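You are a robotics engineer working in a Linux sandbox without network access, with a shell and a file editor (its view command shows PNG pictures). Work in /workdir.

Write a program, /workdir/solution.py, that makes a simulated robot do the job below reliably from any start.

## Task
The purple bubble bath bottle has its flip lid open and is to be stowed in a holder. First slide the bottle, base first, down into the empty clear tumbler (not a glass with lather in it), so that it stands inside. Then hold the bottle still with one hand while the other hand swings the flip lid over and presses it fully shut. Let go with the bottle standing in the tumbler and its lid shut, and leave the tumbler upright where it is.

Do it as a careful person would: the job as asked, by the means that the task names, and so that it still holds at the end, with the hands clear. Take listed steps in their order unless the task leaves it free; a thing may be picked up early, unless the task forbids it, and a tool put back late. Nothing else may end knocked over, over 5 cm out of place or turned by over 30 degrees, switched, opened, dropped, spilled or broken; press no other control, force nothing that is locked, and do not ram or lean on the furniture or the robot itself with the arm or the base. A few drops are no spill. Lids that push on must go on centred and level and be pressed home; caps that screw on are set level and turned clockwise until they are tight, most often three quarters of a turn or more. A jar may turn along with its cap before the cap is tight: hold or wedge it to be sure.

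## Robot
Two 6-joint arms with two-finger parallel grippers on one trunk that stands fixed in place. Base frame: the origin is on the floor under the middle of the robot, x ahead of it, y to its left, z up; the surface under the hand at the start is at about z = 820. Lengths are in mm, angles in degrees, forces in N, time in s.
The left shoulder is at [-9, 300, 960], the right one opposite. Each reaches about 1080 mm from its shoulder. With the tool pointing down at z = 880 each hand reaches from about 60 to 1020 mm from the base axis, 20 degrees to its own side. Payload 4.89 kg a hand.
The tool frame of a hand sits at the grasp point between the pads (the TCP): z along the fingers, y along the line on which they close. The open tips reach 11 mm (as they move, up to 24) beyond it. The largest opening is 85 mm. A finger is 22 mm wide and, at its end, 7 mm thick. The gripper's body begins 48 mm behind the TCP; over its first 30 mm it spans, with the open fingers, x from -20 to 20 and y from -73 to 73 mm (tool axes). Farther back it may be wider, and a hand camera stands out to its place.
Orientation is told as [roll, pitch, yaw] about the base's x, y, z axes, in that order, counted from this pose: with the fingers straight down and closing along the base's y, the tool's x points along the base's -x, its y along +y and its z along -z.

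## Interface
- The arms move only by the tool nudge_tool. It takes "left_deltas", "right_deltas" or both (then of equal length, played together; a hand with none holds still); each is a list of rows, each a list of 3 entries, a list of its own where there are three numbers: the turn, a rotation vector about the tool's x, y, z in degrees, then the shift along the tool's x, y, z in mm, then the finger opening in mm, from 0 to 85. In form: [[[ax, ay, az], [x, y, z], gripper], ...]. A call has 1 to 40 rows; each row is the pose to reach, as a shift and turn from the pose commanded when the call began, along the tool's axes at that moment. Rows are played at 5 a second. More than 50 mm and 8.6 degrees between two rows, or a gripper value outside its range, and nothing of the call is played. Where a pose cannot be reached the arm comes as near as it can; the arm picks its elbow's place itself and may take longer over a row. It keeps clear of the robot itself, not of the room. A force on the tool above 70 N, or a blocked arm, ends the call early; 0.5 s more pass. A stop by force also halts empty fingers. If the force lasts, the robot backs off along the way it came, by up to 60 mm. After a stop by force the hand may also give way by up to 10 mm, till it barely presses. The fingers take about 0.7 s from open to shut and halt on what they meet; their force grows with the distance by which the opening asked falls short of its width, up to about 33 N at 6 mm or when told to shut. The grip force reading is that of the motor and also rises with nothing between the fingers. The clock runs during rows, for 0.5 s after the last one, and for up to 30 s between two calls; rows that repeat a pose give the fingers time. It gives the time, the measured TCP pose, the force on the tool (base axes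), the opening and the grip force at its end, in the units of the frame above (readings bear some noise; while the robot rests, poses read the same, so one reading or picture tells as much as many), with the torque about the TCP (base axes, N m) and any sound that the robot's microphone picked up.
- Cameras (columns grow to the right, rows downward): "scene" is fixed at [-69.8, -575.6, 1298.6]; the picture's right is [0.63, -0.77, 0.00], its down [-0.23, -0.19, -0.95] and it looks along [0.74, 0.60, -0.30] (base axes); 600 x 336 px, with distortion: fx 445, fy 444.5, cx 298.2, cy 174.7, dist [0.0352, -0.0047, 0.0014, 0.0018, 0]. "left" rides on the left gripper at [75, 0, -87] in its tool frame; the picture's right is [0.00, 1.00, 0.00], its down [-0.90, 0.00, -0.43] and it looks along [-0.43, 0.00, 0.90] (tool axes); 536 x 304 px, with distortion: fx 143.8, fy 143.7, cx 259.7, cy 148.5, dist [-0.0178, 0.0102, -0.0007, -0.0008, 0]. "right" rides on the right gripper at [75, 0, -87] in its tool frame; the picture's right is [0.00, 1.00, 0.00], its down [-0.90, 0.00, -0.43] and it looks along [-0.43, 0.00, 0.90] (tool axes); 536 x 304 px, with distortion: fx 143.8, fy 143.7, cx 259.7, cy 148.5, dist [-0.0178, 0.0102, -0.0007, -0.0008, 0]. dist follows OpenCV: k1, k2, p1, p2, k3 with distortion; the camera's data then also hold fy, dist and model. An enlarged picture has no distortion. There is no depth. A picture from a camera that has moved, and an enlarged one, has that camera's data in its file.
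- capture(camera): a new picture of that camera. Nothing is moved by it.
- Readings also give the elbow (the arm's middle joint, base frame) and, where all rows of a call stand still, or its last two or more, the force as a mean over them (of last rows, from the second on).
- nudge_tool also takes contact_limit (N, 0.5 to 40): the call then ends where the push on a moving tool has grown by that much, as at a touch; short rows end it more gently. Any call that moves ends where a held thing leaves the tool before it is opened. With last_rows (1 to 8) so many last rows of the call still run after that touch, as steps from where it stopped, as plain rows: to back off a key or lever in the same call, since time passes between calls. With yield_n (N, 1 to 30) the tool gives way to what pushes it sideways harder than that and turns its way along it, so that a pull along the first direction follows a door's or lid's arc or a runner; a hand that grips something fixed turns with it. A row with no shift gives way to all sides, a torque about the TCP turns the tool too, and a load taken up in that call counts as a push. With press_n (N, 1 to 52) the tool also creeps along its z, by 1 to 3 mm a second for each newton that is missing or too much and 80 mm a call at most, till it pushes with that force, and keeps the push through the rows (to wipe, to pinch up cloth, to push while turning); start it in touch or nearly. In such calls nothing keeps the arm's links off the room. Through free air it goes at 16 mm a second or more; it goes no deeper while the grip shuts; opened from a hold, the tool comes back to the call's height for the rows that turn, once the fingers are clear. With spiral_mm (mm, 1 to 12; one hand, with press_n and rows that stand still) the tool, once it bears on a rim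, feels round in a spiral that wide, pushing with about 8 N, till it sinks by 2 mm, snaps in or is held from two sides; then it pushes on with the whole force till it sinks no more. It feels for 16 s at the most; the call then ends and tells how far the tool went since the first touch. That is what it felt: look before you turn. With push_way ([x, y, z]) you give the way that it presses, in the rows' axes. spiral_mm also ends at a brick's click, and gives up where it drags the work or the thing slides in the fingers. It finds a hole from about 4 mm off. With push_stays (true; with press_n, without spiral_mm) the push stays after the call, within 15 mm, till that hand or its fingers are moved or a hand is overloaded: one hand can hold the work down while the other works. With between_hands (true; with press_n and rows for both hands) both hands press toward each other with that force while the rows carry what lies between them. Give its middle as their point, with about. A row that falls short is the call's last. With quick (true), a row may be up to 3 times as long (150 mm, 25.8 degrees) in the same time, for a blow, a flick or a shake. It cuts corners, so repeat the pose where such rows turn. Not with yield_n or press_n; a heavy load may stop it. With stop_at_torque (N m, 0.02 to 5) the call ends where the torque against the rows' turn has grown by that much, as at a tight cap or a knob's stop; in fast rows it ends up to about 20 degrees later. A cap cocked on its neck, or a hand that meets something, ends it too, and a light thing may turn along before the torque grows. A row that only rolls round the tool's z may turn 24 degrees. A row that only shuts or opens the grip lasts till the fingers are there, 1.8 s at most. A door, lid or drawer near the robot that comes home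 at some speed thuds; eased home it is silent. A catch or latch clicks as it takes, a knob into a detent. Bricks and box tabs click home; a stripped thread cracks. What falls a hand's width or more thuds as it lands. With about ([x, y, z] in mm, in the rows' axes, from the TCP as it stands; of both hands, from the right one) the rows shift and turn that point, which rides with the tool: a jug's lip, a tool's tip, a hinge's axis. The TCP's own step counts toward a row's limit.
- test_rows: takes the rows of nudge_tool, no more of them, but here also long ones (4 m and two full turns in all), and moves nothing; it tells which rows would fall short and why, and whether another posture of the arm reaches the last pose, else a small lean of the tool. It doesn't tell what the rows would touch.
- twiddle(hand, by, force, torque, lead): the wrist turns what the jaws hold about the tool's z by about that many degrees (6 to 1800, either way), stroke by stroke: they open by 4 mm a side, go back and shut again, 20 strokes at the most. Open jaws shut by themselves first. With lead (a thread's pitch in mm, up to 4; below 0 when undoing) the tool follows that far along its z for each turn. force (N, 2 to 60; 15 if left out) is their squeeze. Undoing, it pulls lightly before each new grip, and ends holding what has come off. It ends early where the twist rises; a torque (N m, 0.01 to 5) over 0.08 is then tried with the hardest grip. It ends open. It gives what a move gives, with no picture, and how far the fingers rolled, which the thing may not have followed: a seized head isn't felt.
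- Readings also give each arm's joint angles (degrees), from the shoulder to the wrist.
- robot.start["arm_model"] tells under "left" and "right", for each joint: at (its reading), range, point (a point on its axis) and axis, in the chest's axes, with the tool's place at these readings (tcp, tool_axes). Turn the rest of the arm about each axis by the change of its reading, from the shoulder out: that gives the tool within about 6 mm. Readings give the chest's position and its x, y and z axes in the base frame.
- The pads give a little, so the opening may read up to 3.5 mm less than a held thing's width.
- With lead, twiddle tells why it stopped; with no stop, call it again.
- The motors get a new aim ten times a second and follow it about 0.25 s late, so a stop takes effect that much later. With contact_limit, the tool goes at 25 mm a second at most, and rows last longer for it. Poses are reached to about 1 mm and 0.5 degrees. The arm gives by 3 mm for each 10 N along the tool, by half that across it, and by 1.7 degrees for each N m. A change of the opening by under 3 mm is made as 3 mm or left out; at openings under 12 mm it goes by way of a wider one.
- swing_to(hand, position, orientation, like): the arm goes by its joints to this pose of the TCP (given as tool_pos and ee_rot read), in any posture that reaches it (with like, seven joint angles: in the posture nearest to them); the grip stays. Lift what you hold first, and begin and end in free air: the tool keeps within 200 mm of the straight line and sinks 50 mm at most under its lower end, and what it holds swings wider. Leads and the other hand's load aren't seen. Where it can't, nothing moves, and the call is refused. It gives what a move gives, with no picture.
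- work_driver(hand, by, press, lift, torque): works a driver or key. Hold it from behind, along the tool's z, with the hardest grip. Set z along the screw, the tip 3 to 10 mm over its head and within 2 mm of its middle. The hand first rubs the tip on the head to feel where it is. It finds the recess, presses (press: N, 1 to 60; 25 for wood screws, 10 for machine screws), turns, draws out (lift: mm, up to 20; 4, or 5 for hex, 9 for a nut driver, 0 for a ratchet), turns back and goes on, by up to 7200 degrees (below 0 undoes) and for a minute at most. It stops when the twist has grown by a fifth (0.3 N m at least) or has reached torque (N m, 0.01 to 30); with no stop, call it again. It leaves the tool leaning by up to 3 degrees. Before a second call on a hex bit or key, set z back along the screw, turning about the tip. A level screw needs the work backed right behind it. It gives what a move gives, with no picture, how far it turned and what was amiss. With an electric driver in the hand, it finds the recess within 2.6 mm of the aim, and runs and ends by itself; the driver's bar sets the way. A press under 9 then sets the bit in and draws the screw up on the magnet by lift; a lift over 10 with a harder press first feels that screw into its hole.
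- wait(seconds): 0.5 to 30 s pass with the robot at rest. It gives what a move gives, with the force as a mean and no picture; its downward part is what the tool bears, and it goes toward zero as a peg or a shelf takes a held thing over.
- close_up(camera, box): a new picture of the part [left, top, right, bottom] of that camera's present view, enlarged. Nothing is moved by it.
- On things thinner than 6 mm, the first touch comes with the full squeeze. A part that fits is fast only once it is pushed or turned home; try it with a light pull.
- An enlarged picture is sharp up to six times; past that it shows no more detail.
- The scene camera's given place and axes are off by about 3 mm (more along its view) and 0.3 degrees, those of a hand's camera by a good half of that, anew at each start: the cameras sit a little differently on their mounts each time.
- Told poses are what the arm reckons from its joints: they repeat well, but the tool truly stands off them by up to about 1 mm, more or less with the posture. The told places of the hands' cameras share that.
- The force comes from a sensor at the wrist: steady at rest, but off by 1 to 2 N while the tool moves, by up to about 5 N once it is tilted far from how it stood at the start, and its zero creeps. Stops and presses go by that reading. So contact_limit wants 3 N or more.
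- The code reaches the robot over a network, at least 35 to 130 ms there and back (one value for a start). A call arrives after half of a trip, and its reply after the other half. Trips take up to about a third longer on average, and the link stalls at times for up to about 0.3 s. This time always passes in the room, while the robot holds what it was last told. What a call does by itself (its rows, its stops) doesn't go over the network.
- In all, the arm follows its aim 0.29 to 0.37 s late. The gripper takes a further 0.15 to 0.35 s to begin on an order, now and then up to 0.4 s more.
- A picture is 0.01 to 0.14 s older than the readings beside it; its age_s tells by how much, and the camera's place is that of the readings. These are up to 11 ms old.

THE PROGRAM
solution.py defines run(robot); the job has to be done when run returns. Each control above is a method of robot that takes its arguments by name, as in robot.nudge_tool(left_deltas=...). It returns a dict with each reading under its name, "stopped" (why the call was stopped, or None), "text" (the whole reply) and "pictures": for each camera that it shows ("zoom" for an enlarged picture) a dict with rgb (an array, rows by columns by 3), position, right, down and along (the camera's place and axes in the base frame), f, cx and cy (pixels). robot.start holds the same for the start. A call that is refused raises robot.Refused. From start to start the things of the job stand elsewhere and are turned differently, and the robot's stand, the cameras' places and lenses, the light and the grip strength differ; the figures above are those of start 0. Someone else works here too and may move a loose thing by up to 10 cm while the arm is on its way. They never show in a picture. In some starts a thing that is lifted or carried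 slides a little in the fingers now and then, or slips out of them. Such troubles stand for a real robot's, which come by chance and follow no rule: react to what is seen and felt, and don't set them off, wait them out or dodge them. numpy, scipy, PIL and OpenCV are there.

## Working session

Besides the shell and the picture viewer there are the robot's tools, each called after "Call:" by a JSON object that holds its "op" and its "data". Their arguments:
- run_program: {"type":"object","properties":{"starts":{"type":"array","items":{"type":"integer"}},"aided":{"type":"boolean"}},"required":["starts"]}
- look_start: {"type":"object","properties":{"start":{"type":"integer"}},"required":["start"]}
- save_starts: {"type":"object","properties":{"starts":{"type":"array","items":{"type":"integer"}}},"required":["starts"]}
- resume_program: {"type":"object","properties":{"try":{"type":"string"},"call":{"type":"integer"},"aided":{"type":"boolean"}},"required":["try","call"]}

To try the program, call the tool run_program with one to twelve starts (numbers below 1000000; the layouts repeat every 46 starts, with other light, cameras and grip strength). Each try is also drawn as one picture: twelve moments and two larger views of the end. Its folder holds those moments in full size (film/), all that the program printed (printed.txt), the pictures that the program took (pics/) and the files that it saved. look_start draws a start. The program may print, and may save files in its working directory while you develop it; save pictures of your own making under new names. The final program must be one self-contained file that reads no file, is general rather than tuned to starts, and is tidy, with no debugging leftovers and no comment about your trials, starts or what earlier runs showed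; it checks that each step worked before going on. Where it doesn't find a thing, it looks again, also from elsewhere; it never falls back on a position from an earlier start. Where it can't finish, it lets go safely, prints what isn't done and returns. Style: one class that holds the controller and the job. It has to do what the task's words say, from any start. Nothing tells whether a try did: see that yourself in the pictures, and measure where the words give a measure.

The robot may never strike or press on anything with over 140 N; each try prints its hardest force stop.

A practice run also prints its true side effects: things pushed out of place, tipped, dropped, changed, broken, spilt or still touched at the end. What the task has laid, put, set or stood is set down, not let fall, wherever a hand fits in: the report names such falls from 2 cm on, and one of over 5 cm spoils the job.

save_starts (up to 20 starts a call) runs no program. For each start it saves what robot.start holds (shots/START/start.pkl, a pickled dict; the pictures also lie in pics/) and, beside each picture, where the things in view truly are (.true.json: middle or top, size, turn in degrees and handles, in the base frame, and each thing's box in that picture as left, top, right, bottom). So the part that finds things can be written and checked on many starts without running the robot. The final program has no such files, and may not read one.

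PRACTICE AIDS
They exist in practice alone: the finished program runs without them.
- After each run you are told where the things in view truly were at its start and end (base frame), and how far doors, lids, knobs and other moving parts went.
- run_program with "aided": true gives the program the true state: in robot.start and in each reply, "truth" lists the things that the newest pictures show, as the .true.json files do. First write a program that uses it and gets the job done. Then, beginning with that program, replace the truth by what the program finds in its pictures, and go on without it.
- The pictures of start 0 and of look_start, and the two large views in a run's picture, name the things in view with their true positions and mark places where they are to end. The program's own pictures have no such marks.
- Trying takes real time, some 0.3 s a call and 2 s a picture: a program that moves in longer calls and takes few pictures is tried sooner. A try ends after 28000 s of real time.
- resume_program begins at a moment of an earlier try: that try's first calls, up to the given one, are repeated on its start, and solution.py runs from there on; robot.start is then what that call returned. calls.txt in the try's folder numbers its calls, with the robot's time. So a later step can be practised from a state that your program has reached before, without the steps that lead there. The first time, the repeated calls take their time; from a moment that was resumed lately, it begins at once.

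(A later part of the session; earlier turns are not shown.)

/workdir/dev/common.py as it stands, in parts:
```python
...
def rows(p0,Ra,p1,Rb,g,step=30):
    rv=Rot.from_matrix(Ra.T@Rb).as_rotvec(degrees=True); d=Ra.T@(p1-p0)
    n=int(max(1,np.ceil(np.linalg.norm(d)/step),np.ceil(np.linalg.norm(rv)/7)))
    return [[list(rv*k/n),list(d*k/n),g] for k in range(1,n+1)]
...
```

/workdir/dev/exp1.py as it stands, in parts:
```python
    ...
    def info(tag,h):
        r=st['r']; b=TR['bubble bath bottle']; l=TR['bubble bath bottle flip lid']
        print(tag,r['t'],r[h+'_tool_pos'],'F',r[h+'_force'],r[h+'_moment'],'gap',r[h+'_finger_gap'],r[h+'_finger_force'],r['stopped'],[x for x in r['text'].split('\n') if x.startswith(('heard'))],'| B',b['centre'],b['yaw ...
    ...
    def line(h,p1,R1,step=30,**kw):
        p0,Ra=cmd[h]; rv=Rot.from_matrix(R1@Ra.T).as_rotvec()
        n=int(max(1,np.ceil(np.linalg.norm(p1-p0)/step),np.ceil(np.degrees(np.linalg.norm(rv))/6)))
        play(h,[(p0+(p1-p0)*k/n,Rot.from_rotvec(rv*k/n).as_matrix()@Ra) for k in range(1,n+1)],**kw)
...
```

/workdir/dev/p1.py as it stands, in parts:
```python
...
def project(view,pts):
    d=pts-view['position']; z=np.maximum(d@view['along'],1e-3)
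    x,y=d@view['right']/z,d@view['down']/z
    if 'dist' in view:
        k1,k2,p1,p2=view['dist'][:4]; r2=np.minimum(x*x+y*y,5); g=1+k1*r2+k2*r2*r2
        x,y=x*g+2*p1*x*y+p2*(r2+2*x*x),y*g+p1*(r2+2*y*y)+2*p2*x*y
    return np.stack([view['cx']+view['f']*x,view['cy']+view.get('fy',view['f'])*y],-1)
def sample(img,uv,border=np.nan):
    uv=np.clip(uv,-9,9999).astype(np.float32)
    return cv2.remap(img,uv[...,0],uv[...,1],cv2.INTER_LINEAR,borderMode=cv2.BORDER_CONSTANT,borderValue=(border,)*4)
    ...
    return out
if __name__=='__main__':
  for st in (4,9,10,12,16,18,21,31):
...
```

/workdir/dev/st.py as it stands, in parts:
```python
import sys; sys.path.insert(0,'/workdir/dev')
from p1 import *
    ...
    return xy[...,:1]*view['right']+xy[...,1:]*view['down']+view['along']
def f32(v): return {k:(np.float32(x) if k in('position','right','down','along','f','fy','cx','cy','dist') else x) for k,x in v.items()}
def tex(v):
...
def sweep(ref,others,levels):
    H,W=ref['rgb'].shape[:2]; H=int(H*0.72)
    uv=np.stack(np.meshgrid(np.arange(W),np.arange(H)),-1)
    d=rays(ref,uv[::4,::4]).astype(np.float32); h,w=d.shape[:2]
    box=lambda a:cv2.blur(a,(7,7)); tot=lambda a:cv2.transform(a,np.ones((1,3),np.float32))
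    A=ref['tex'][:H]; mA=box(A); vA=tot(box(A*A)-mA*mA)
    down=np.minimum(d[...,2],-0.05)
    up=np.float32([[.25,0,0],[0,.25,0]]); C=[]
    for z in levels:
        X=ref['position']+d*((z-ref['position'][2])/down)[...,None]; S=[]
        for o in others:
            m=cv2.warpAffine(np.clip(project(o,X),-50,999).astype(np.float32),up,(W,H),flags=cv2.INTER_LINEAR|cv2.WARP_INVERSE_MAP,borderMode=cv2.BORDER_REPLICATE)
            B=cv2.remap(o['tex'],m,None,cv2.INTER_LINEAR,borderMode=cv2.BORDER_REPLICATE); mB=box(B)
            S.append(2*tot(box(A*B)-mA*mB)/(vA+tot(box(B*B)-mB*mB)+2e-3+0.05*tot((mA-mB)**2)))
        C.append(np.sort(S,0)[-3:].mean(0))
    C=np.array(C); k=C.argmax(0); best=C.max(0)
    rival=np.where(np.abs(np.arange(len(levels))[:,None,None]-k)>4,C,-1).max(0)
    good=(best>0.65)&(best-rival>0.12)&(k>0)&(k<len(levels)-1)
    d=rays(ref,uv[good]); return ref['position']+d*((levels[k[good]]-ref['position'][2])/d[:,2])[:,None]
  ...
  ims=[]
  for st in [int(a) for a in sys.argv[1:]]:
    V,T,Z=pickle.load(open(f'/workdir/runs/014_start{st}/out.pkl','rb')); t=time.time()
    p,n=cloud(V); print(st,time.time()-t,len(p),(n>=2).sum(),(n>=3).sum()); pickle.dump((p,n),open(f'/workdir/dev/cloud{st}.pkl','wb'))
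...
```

View /workdir/view/a.png

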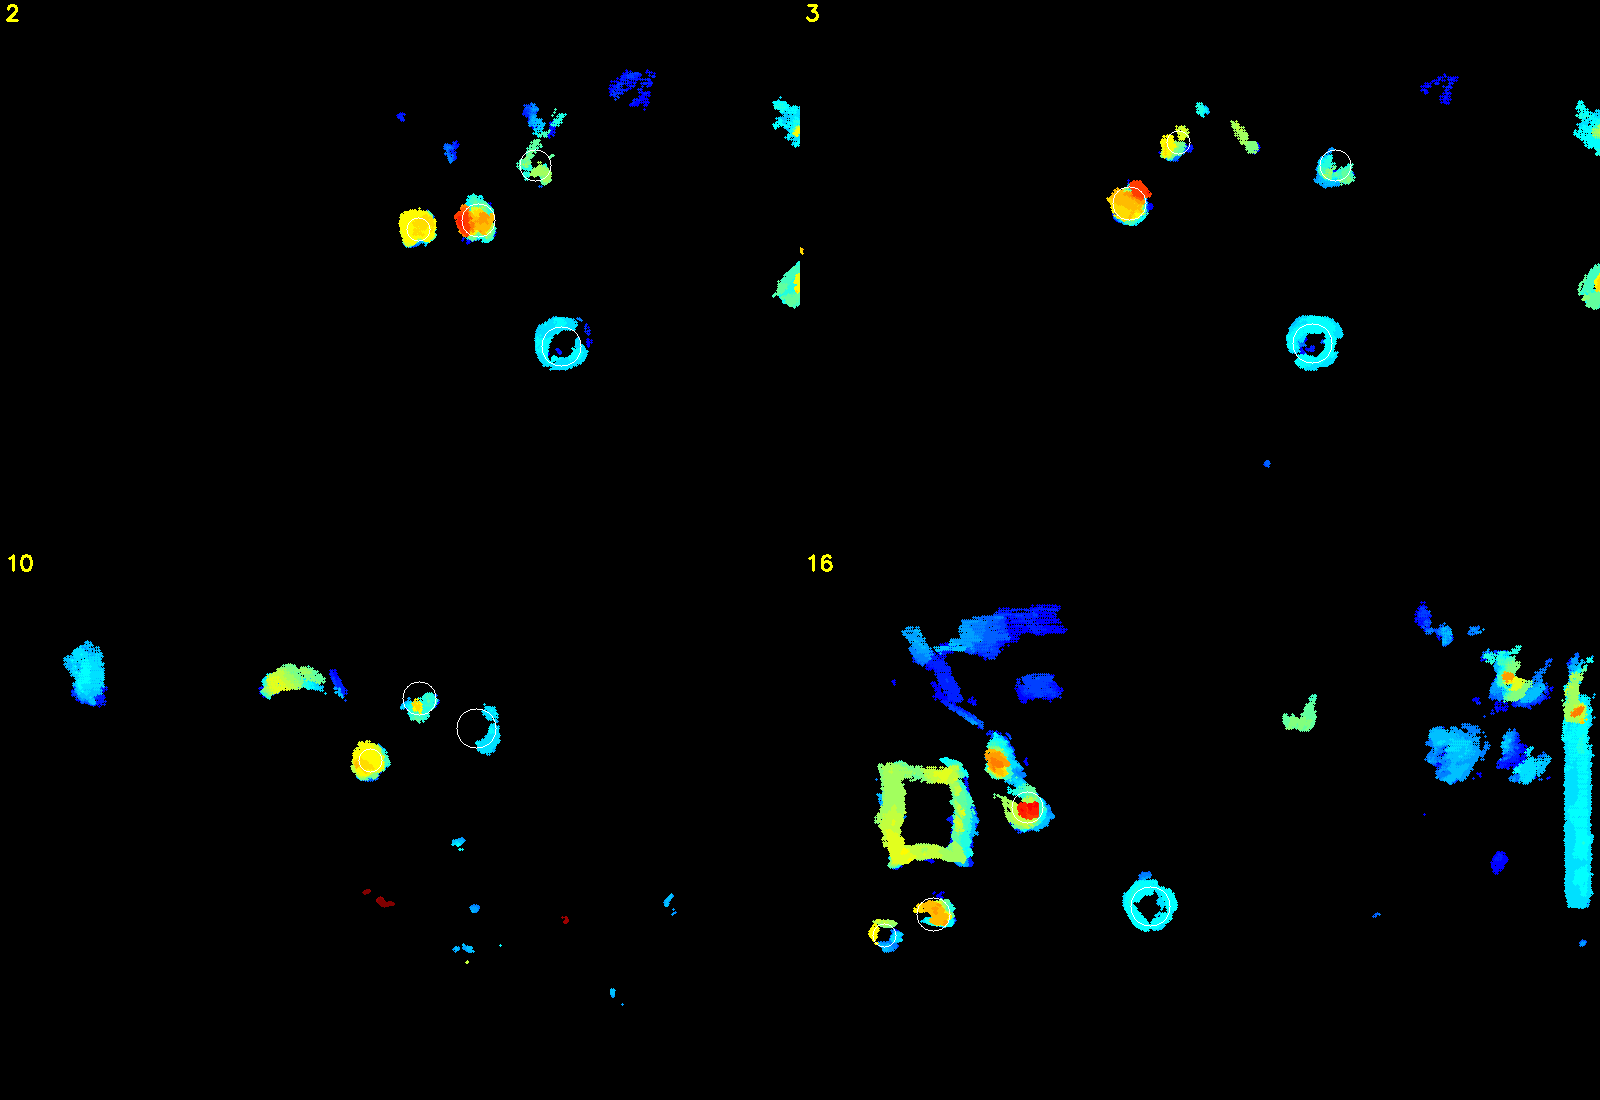

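```bash
cd /workdir && sed -i "s#V,T,Z=pickle.load(open(f'/workdir/runs/014_start{st}/out.pkl','rb'))#V,T=pickle.load(open(f'/workdir/runs/{st}/out.pkl','rb'))[:2]#; s#for st in \[int(a) for a in sys.argv\[1:\]\]#for st in sys.argv[1:]#; s#np.sort(S,0)\[-3:\]#np.sort(S,0)[-2:]#; s#best>0.65#best>0.7#" dev/st.py && python dev/st.py 014_start3 014_start10 013_start31 013_start10
```

```text
014_start3 8.305604219436646 46208 41162 33861
014_start10 7.9864795207977295 26440 22482 17465
013_start31 9.880312442779541 49270 45288 40865
013_start10 9.913074970245361 32145 28250 25235
```

View /workdir/view/a.png

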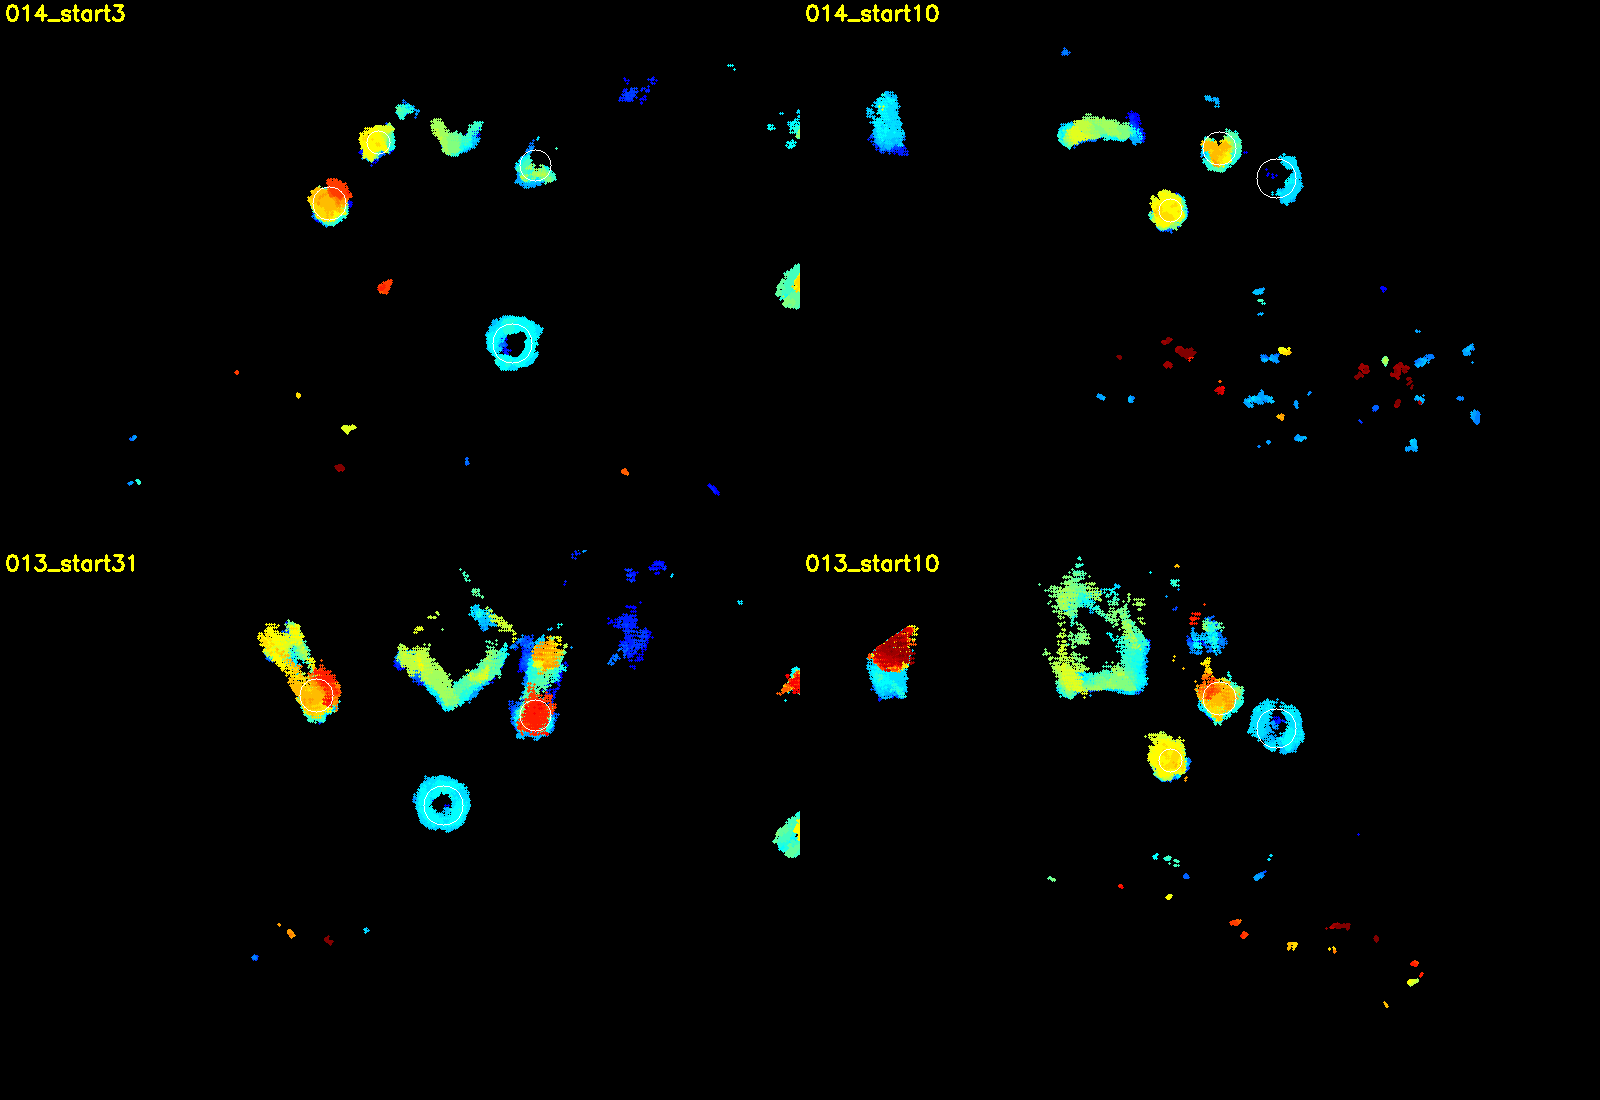

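```bash
cd /workdir
cat > dev/data.py <<'E'
import pickle,numpy as np,glob
from scipy.spatial.transform import Rotation as Rot
def bpose(T):
    b=T['bubble bath bottle']; return np.array(b['centre'])-[0,0,88], Rot.from_euler('z',b['yaw'],degrees=True).as_matrix()
def sets():
    out=[]
    for f in sorted(glob.glob('/workdir/runs/014_start*/out.pkl')):
        V,T,Z=pickle.load(open(f,'rb')); out.append((f.split('/')[-2],[z for z in Z if z['tag']=='B'],T))
    for f in('006_start0','007_start1','007_start29'):
        D=pickle.load(open(f'/workdir/runs/{f}/out.pkl','rb'))
        out.append((f,[dict(z,cam=d['h']) for d in D if d['tag'] in('high','pre') for z in d['zooms']],D[1]['truth']))
    return out
E
cat > dev/unwrap.py <<'E'
import sys; sys.path.insert(0,'/workdir/dev')
from p1 import *; from data import *
Zs=[0,3,8,30,45,65,85,105,118,125,135,145,155,160]
A=[30,33,34,34,32.8,31,33,34.3,33.5,32,28,23.5,19,17.3]
B=[18.5,20.4,21,21,20.3,19.1,20.4,21.2,20.7,19.8,18,18.3,18.5,17]
def surf(t,z):
    n=np.interp(z,[125,155],[2.7,2]); c,s=np.cos(t),np.sin(t); k=(abs(c)**n+abs(s)**n)**(-1/n)
    return np.stack([np.interp(z,Zs,A)*c*k,np.interp(z,Zs,B)*s*k,z],-1)
t,z=np.meshgrid(np.radians(np.arange(-180,180,.25)),np.arange(160,0,-.25))
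X=surf(t,z); N=np.cross(surf(t+.01,z)-X,surf(t,z+.1)-X); N/=np.linalg.norm(N,axis=-1,keepdims=True)
acc=0;W=0
for name,Z,T in sets():
    p,R=bpose(T)
    for v in Z:
        if v['cam']=='scene': continue
        Xw=X@R.T+p; d=v['position']-Xw; L=np.linalg.norm(d,axis=-1); c=((N@R.T)*d).sum(-1)/L
        im=sample(v['rgb'].astype(np.float32),project(v,Xw)); w=np.clip(c,0,1)**6*(np.minimum(v['f']/L,2))**2*np.isfinite(im[...,0])
        acc=acc+np.nan_to_num(im)*w[...,None]; W=W+w
im=(255*(acc/(W[...,None]+1e-12)/255)**.6).astype(np.uint8)[:,:,::-1].copy()
for a in range(-180,180,10):
    for h in range(0,160,10): cv2.circle(im,((a+180)*4,(160-h)*4),1,(0,255,255),-1)
    if a%30==0: cv2.putText(im,str(a),((a+180)*4,12),0,.4,(0,255,0))
for h in range(0,160,20): cv2.putText(im,str(h),(0,(160-h)*4),0,.4,(0,255,0))
cv2.imwrite('/workdir/view/a.png',im)
g=lambda im:(255*(im[:,:,::-1]/255.)**0.7).astype(np.uint8)
ims=[cv2.resize(g(v['rgb']),(536,306))[:,88:448] for n,Z,T in sets()[:8] for v in Z[:5:2]]
while len(ims)%6: ims.append(ims[0]*0)
cv2.imwrite('/workdir/view/m0.png',cv2.resize(np.vstack([np.hstack(ims[i:i+6]) for i in range(0,len(ims),6)]),None,fx=.8,fy=.8,interpolation=cv2.INTER_AREA))
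E
python dev/unwrap.py
```

```text
(no output)
```

View /workdir/view/a.png

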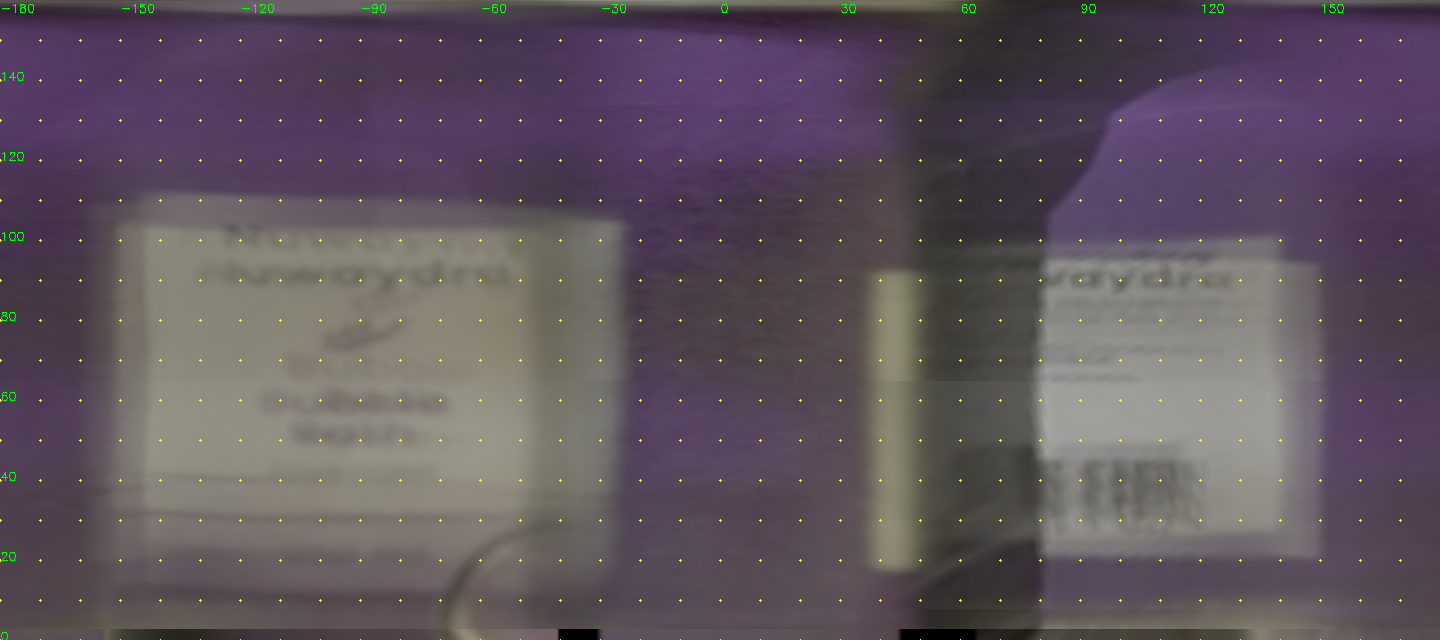

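View /workdir/view/m0.png

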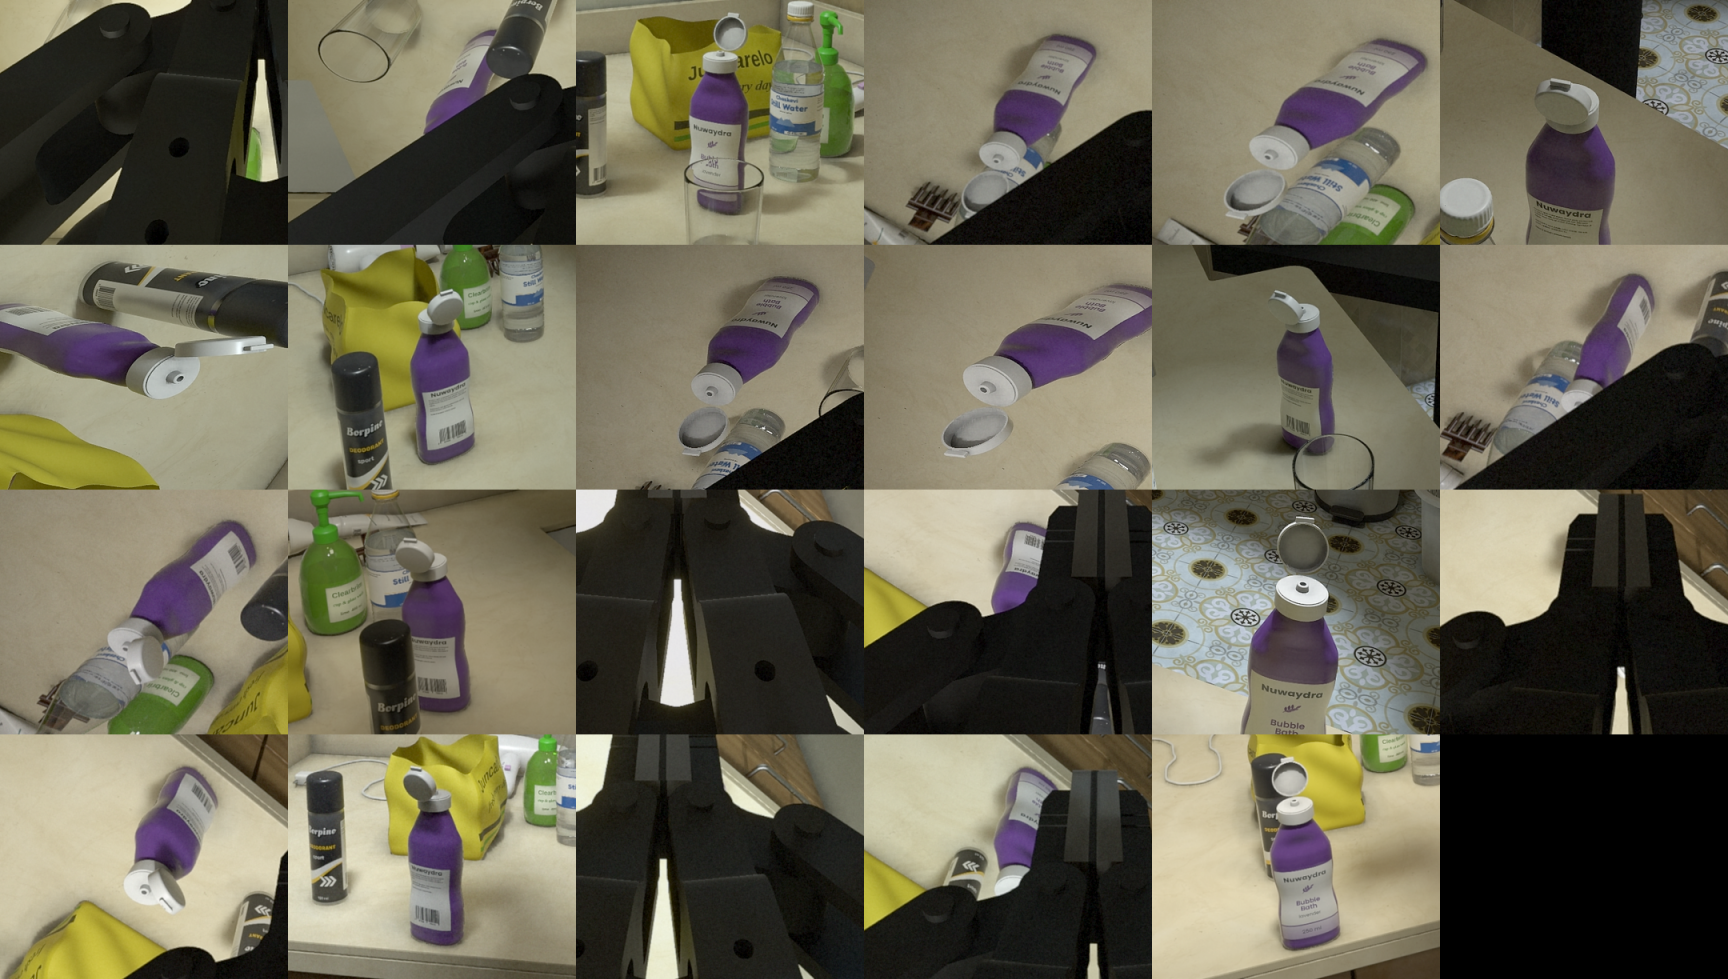

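```bash
cd /workdir && cat > dev/fit.py <<'E'
import sys; sys.path.insert(0,'/workdir/dev')
from p1 import project,sample
from data import *
import cv2,time
from scipy import ndimage
UP=np.array([0,0,1.])
PROFILE=np.array([[0,30,18.5],[3,33,20.4],[8,34,21],[30,34,21],[45,32.8,20.3],[65,31,19.1],[85,33,20.4],[105,34.3,21.2],[118,33.5,20.7],[125,32,19.8],[135,28,18],[145,23.5,18.3],[155,19,18.5],[160,17.3,17]])
LABELS=np.array([[-153,-27,13,106],[36,146,20,96.]])
POW=[2.7,2.0]
def unit(v): return v/np.linalg.norm(v,axis=-1,keepdims=True)
def skin(t,z):
    t,z=np.broadcast_arrays(t,z)
    n=np.interp(z,[125,155],POW); c,s=np.cos(np.radians(t)),np.sin(np.radians(t)); k=(abs(c)**n+abs(s)**n)**(-1/n)
    return np.stack([np.interp(z,PROFILE[:,0],PROFILE[:,1])*c*k,np.interp(z,PROFILE[:,0],PROFILE[:,2])*s*k,z],-1)
def solid():
    x,y,z=np.mgrid[-40:41,-25:26,-1:178].astype(float)
    u,v=x/np.interp(z,PROFILE[:,0],PROFILE[:,1]),y/np.interp(z,PROFILE[:,0],PROFILE[:,2]); n=np.interp(z,[125,155],POW)
    S=((abs(u)**n+abs(v)**n<1)&(z>=0)&(z<160)).astype(np.uint8); t=np.degrees(np.arctan2(v,u))
    for a,b,lo,hi in LABELS: S[(t>a)&(t<b)&(z>lo)&(z<hi)]*=2
    S[(np.hypot(x,y)<19.5)&(z>=160)&(z<177)]=2
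    return S
SOLID=solid()
def purple_along(eye,pts):
    d=unit(pts-eye); X=pts[:,None]+d[:,None]*np.arange(-180,180,1.5)[:,None]
    idx=np.clip(np.rint(X+[40,25,1]).astype(int),0,np.array(SOLID.shape)-1); c=SOLID[idx[...,0],idx[...,1],idx[...,2]]
    return c[np.arange(len(c)),(c>0).argmax(1)]==1
def curves():
    out=[]
    def add(P,tag): out.append(((P[1:]+P[:-1])/2,P[1:]-P[:-1],np.full(len(P)-1,tag)))
    for k,(a,b,lo,hi) in enumerate(LABELS):
        for j,t in enumerate((a,b)): add(skin(t,np.linspace(lo+3,hi-3,14)),10+4*k+j)
        for j,z in enumerate((lo,hi)): add(skin(np.linspace(a+5,b-5,10),z),12+4*k+j)
    ring=np.arange(0,361,12.)
    add(skin(ring,0.),1); add(skin(ring,3.),2)
    add(np.c_[19.5*np.cos(np.radians(ring[::2])),19.5*np.sin(np.radians(ring[::2])),ring[::2]*0+160],3)
    return [np.concatenate(x) for x in zip(*out)]
def build():
    global SOLID,CURV,GX,GN,GT,GZ
    SOLID=solid(); CURV=curves()
    GT,GZ=np.meshgrid(np.arange(0,361,3.),np.arange(6,158,4.)); GX=skin(GT,GZ)
    GN=unit(np.cross(skin(GT+1,GZ)-skin(GT-1,GZ),skin(GT,GZ+2)-skin(GT,GZ-2)))
build()
def outline(eye):
    g=(GN*(GX-eye)).sum(-1); i,j=np.nonzero(g[:,1:]*g[:,:-1]<0)
    P,Tn,tag=CURV
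    X=np.vstack([GX[i,j],P]); d=unit(X-eye); N=np.vstack([GN[i,j],np.cross(Tn,d[len(i):])]); N=unit(N-d*(N*d).sum(-1,keepdims=True))
    tag=np.r_[np.zeros(len(i),int),tag]; tz=np.vstack([np.c_[GT[i,j],GZ[i,j]],np.c_[np.degrees(np.arctan2(P[:,1]/21,P[:,0]/34)),P[:,2]]])
    a,b=purple_along(eye,X-2*N),purple_along(eye,X+2*N)
    facing=np.r_[np.ones(len(i),bool),(unit(P*[1/34**2,1/21**2,0])*d[len(i):]).sum(-1)<-0.1]
    keep=(a!=b)&facing
    return X[keep],(N*np.where(a,1,-1)[:,None])[keep],tag[keep],tz[keep]
def prep(v):
    rgb=cv2.GaussianBlur(v['rgb'].astype(np.float32),(0,0),0.6 if 'dist' in v else 1.0); r,g,b=rgb.transpose(2,0,1)
    v['purple']=np.clip((np.minimum(1.4*r,b)-g)/(np.maximum(b,g)+10)/0.35,0,1).astype(np.float32)
    v['grey']=np.log(rgb.mean(2)+12).astype(np.float32)
    return v
def probe(v,key,X,N,reach):
    s=np.arange(-reach-4,reach+4.01,0.4)
    prof=sample(v[key],project(v,X[:,None]+N[:,None]*s[:,None]))
    seen=np.isfinite(prof).all(1); prof=np.nan_to_num(prof)
    w=max(0.6,reach/8,0.8*np.linalg.norm(X.mean(0)-v['position'])/v['f'])/0.4
    if key=='purple': r=-ndimage.gaussian_filter1d(prof,w,order=1,mode='nearest')*w*2.5/0.25
    else: r=ndimage.gaussian_filter1d(prof,w,order=2,mode='nearest')*w*w/0.03
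    k=(r*np.exp(-0.5*(s/reach)**2)*(abs(s)<=reach)).argmax(1)
    return s[k],np.clip(r[np.arange(len(k)),k],0,1)*seen,seen
def fit(views,p,R,sig=(20,20,2,0.3,0.3,30),reaches=(14,9,5,3,2.5),dbg=None):
    p0,R0=p,R; off=np.zeros((len(views),3)); n=6+3*len(views)
    prior=1/np.r_[sig[:3],np.radians(sig[3:]),np.repeat([5 if v['cam']=='scene' else 1.5 for v in views],3)]**2
    for reach in reaches:
        J=[];res=[];W=[];seen=[];info=[]
        for k,v in enumerate(views):
            v=dict(v,position=v['position']+off[k])
            X,N,tag,tz=outline((v['position']-p)@R)
            if not len(X): continue
            X=X@R.T; N=N@R.T
            s,w,sn=probe(v,'purple',X+p,N,reach)
            j=np.zeros((len(X),n)); j[:,:3]=N; j[:,3:6]=np.cross(X,N); j[:,6+3*k:9+3*k]=-N
            J.append(j);res.append(s);W.append(w*w);seen.append(sn);info.append((v,X+p,N,s,w,tag,tz))
        J,res,W,seen=map(np.concatenate,(J,res,W,seen)); x=np.zeros(n)
        cur=np.r_[p-p0,Rot.from_matrix(R@R0.T).as_rotvec(),off.ravel()]
        for c in (reach/2,reach/3,reach/3,reach/4,reach/4):
            w=W/(1+((res-J@x)/c)**2)**2/4
            H=J.T@(J*w[:,None])+np.diag(prior); x=np.linalg.solve(H,J.T@(w*res)-prior*cur)
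        p=p+x[:3]; R=Rot.from_rotvec(x[3:6]).as_matrix()@R; off=off+x[6:].reshape(-1,3)
    hit=W*(abs(res-J@x)<1.5)
    if dbg is not None: dbg.extend(info)
    return p,R,hit.sum()/max(seen.sum(),1),hit.sum(),off
def draw(info):
    v,X,N,s,w,tag,tz=info; im=(255*(v['rgb'][:,:,::-1]/255.)**0.7).astype(np.uint8).copy()
    for a,b,ww in zip(project(v,X),project(v,X+N*s[:,None]),w):
        if np.abs(a).max()<2000:
            cv2.circle(im,tuple(np.rint(a).astype(int)),1,(0,255,0) if ww>.5 else (0,0,255),-1)
            if ww>.5: cv2.line(im,tuple(np.rint(a).astype(int)),tuple(np.rint(b).astype(int)),(0,255,255))
    return cv2.resize(im,(536,306))
if __name__=='__main__':
    rng=np.random.default_rng(0); ims=[]
    for name,Z,T in sets():
        p,R=bpose(T); p[2]=820; Z=[prep(z) for z in Z]; t=time.time(); d=[]
        q,Q,sup,nh,off=fit(Z,p+np.r_[rng.normal(0,5,2),0],Rot.from_euler('z',rng.normal(0,12),degrees=True).as_matrix()@R,dbg=d)
        s2=fit(Z,q,Q@np.diag([-1,-1,1]))[2]
        print(name,len(Z),(q-p).round(1),Rot.from_matrix(Q@R.T).as_rotvec(degrees=True).round(1),round(sup,2),int(nh),'flip',round(s2,2),round(time.time()-t,2))
        d.sort(key=lambda i:-i[4].sum()); ims+=[draw(i) for i in d[:1+(name[:3]!='014')]]
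    cv2.imwrite('/workdir/view/a.png',np.vstack([np.hstack(ims[i:i+3]) for i in range(2,14,3)]))
E
python dev/fit.py
```

```text
014_start10 5 [ 0.7  0.9 -0.9] [ 0.  -0.1  2.3] 0.22 120 flip 0.14 0.24
014_start14 5 [-2.5 -4.4  2.4] [-0.1  0.1 -3.4] 0.42 212 flip 0.33 0.25
014_start16 3 [ 0.9 -1.3  0.3] [ 0.1 -0.1 -1.6] 0.54 169 flip 0.48 0.16
014_start19 5 [-2.9 -1.3  1.3] [-0.  -0.1 -0. ] 0.54 293 flip 0.43 0.26
014_start2 5 [ 3.7 -2.2  0.7] [-0.1 -0.  -7.6] 0.51 290 flip 0.46 0.27
014_start23 5 [ 4.1 -0.6 -0.7] [-0. -0. -3.] 0.39 193 flip 0.36 0.27
014_start26 5 [-0.2  1.3  3.3] [ 0.  -0.  -3.9] 0.47 261 flip 0.41 0.26
014_start3 5 [ 2.3 -0.7 -0.3] [-0.1 -0.1 -4.4] 0.45 231 flip 0.34 0.26
006_start0 3 [  6.4 -10.8   0.6] [0.  0.  0.7] 0.64 121 flip 0.65 0.16
007_start1 3 [23.8 13.9 -1. ] [-0.   0.  -0.3] 0.49 103 flip 0.49 0.15
007_start29 3 [ 3.7 -4.2 -0.6] [-0.   0.  -5.8] 0.6 110 flip 0.55 0.17
```

View /workdir/view/a.png

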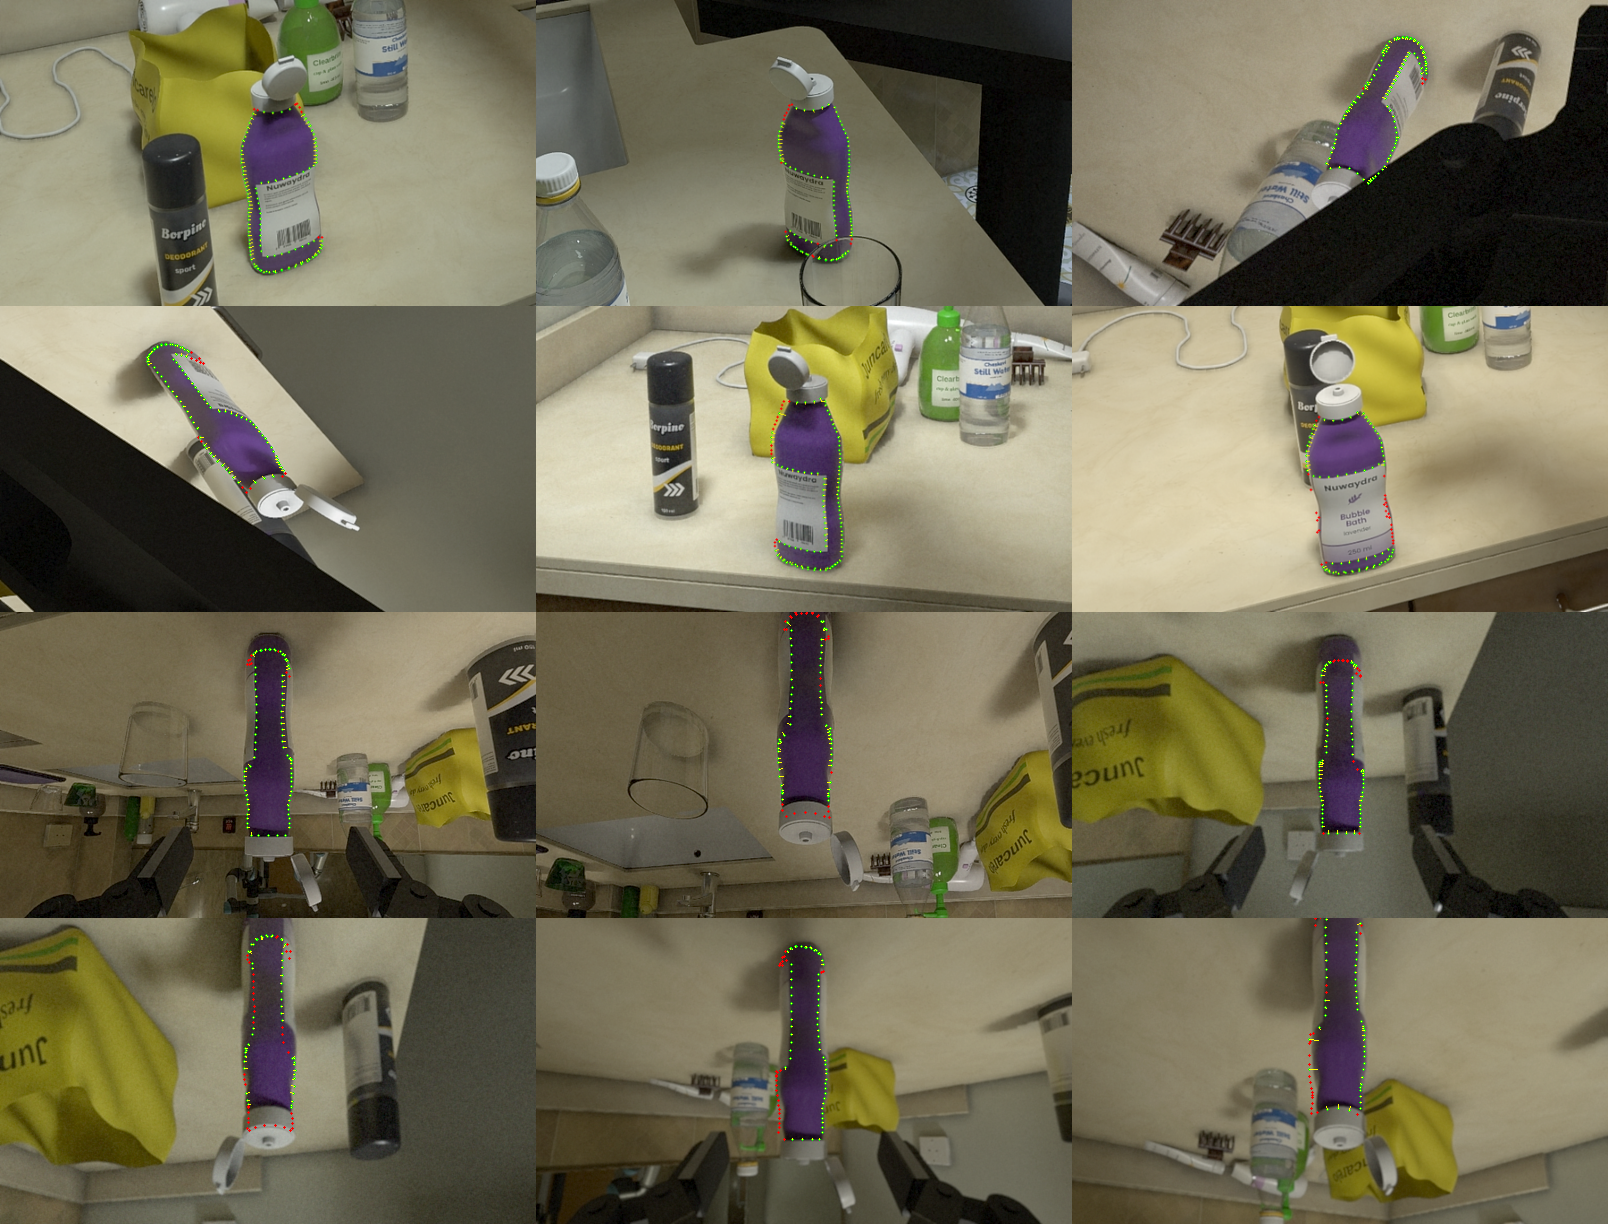

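```bash
cd /workdir && cat > dev/t1.py <<'E'
from fit import *
S=dict((n,(Z,T)) for n,Z,T in sets()); rows=[]
for n,k in(('007_start1',1),('007_start1',0),('007_start29',0),('014_start26',4),('014_start19',1)):
    Z,T=S[n]; v=prep(Z[k]); p,R=bpose(T); p[2]=820
    X,N,tag,tz=outline((v['position']-p)@R); uv=project(v,X@R.T+p); c=int(np.clip(np.median(uv[:,0]),70,v['rgb'].shape[1]-70))
    im=(255*(v['rgb'][:,:,::-1]/255.)**0.6).astype(np.uint8)
    L=np.log(cv2.GaussianBlur(v['rgb'].astype(np.float32),(0,0),1.0)+12); g=np.sqrt((cv2.Sobel(L,-1,1,0)**2+cv2.Sobel(L,-1,0,1)**2).mean(2))/8
    a=[im,cv2.cvtColor((v['purple']*255).astype(np.uint8),8),cv2.cvtColor(np.clip(g*3000,0,255).astype(np.uint8),8)]
    a=[cv2.resize(x[:306,c-70:c+70],None,fx=2,fy=2,interpolation=cv2.INTER_CUBIC) for x in a]
    for u in uv: cv2.circle(a[2],(int((u[0]-c+70.5)*2),int((u[1]+.5)*2)),1,(0,0,255),-1)
    rows.append(np.hstack(a))
cv2.imwrite('/workdir/view/a.png',np.vstack([np.hstack(rows[:2]),np.hstack(rows[2:4])]))
E
cd dev && python t1.py
```

```text
(no output)
```

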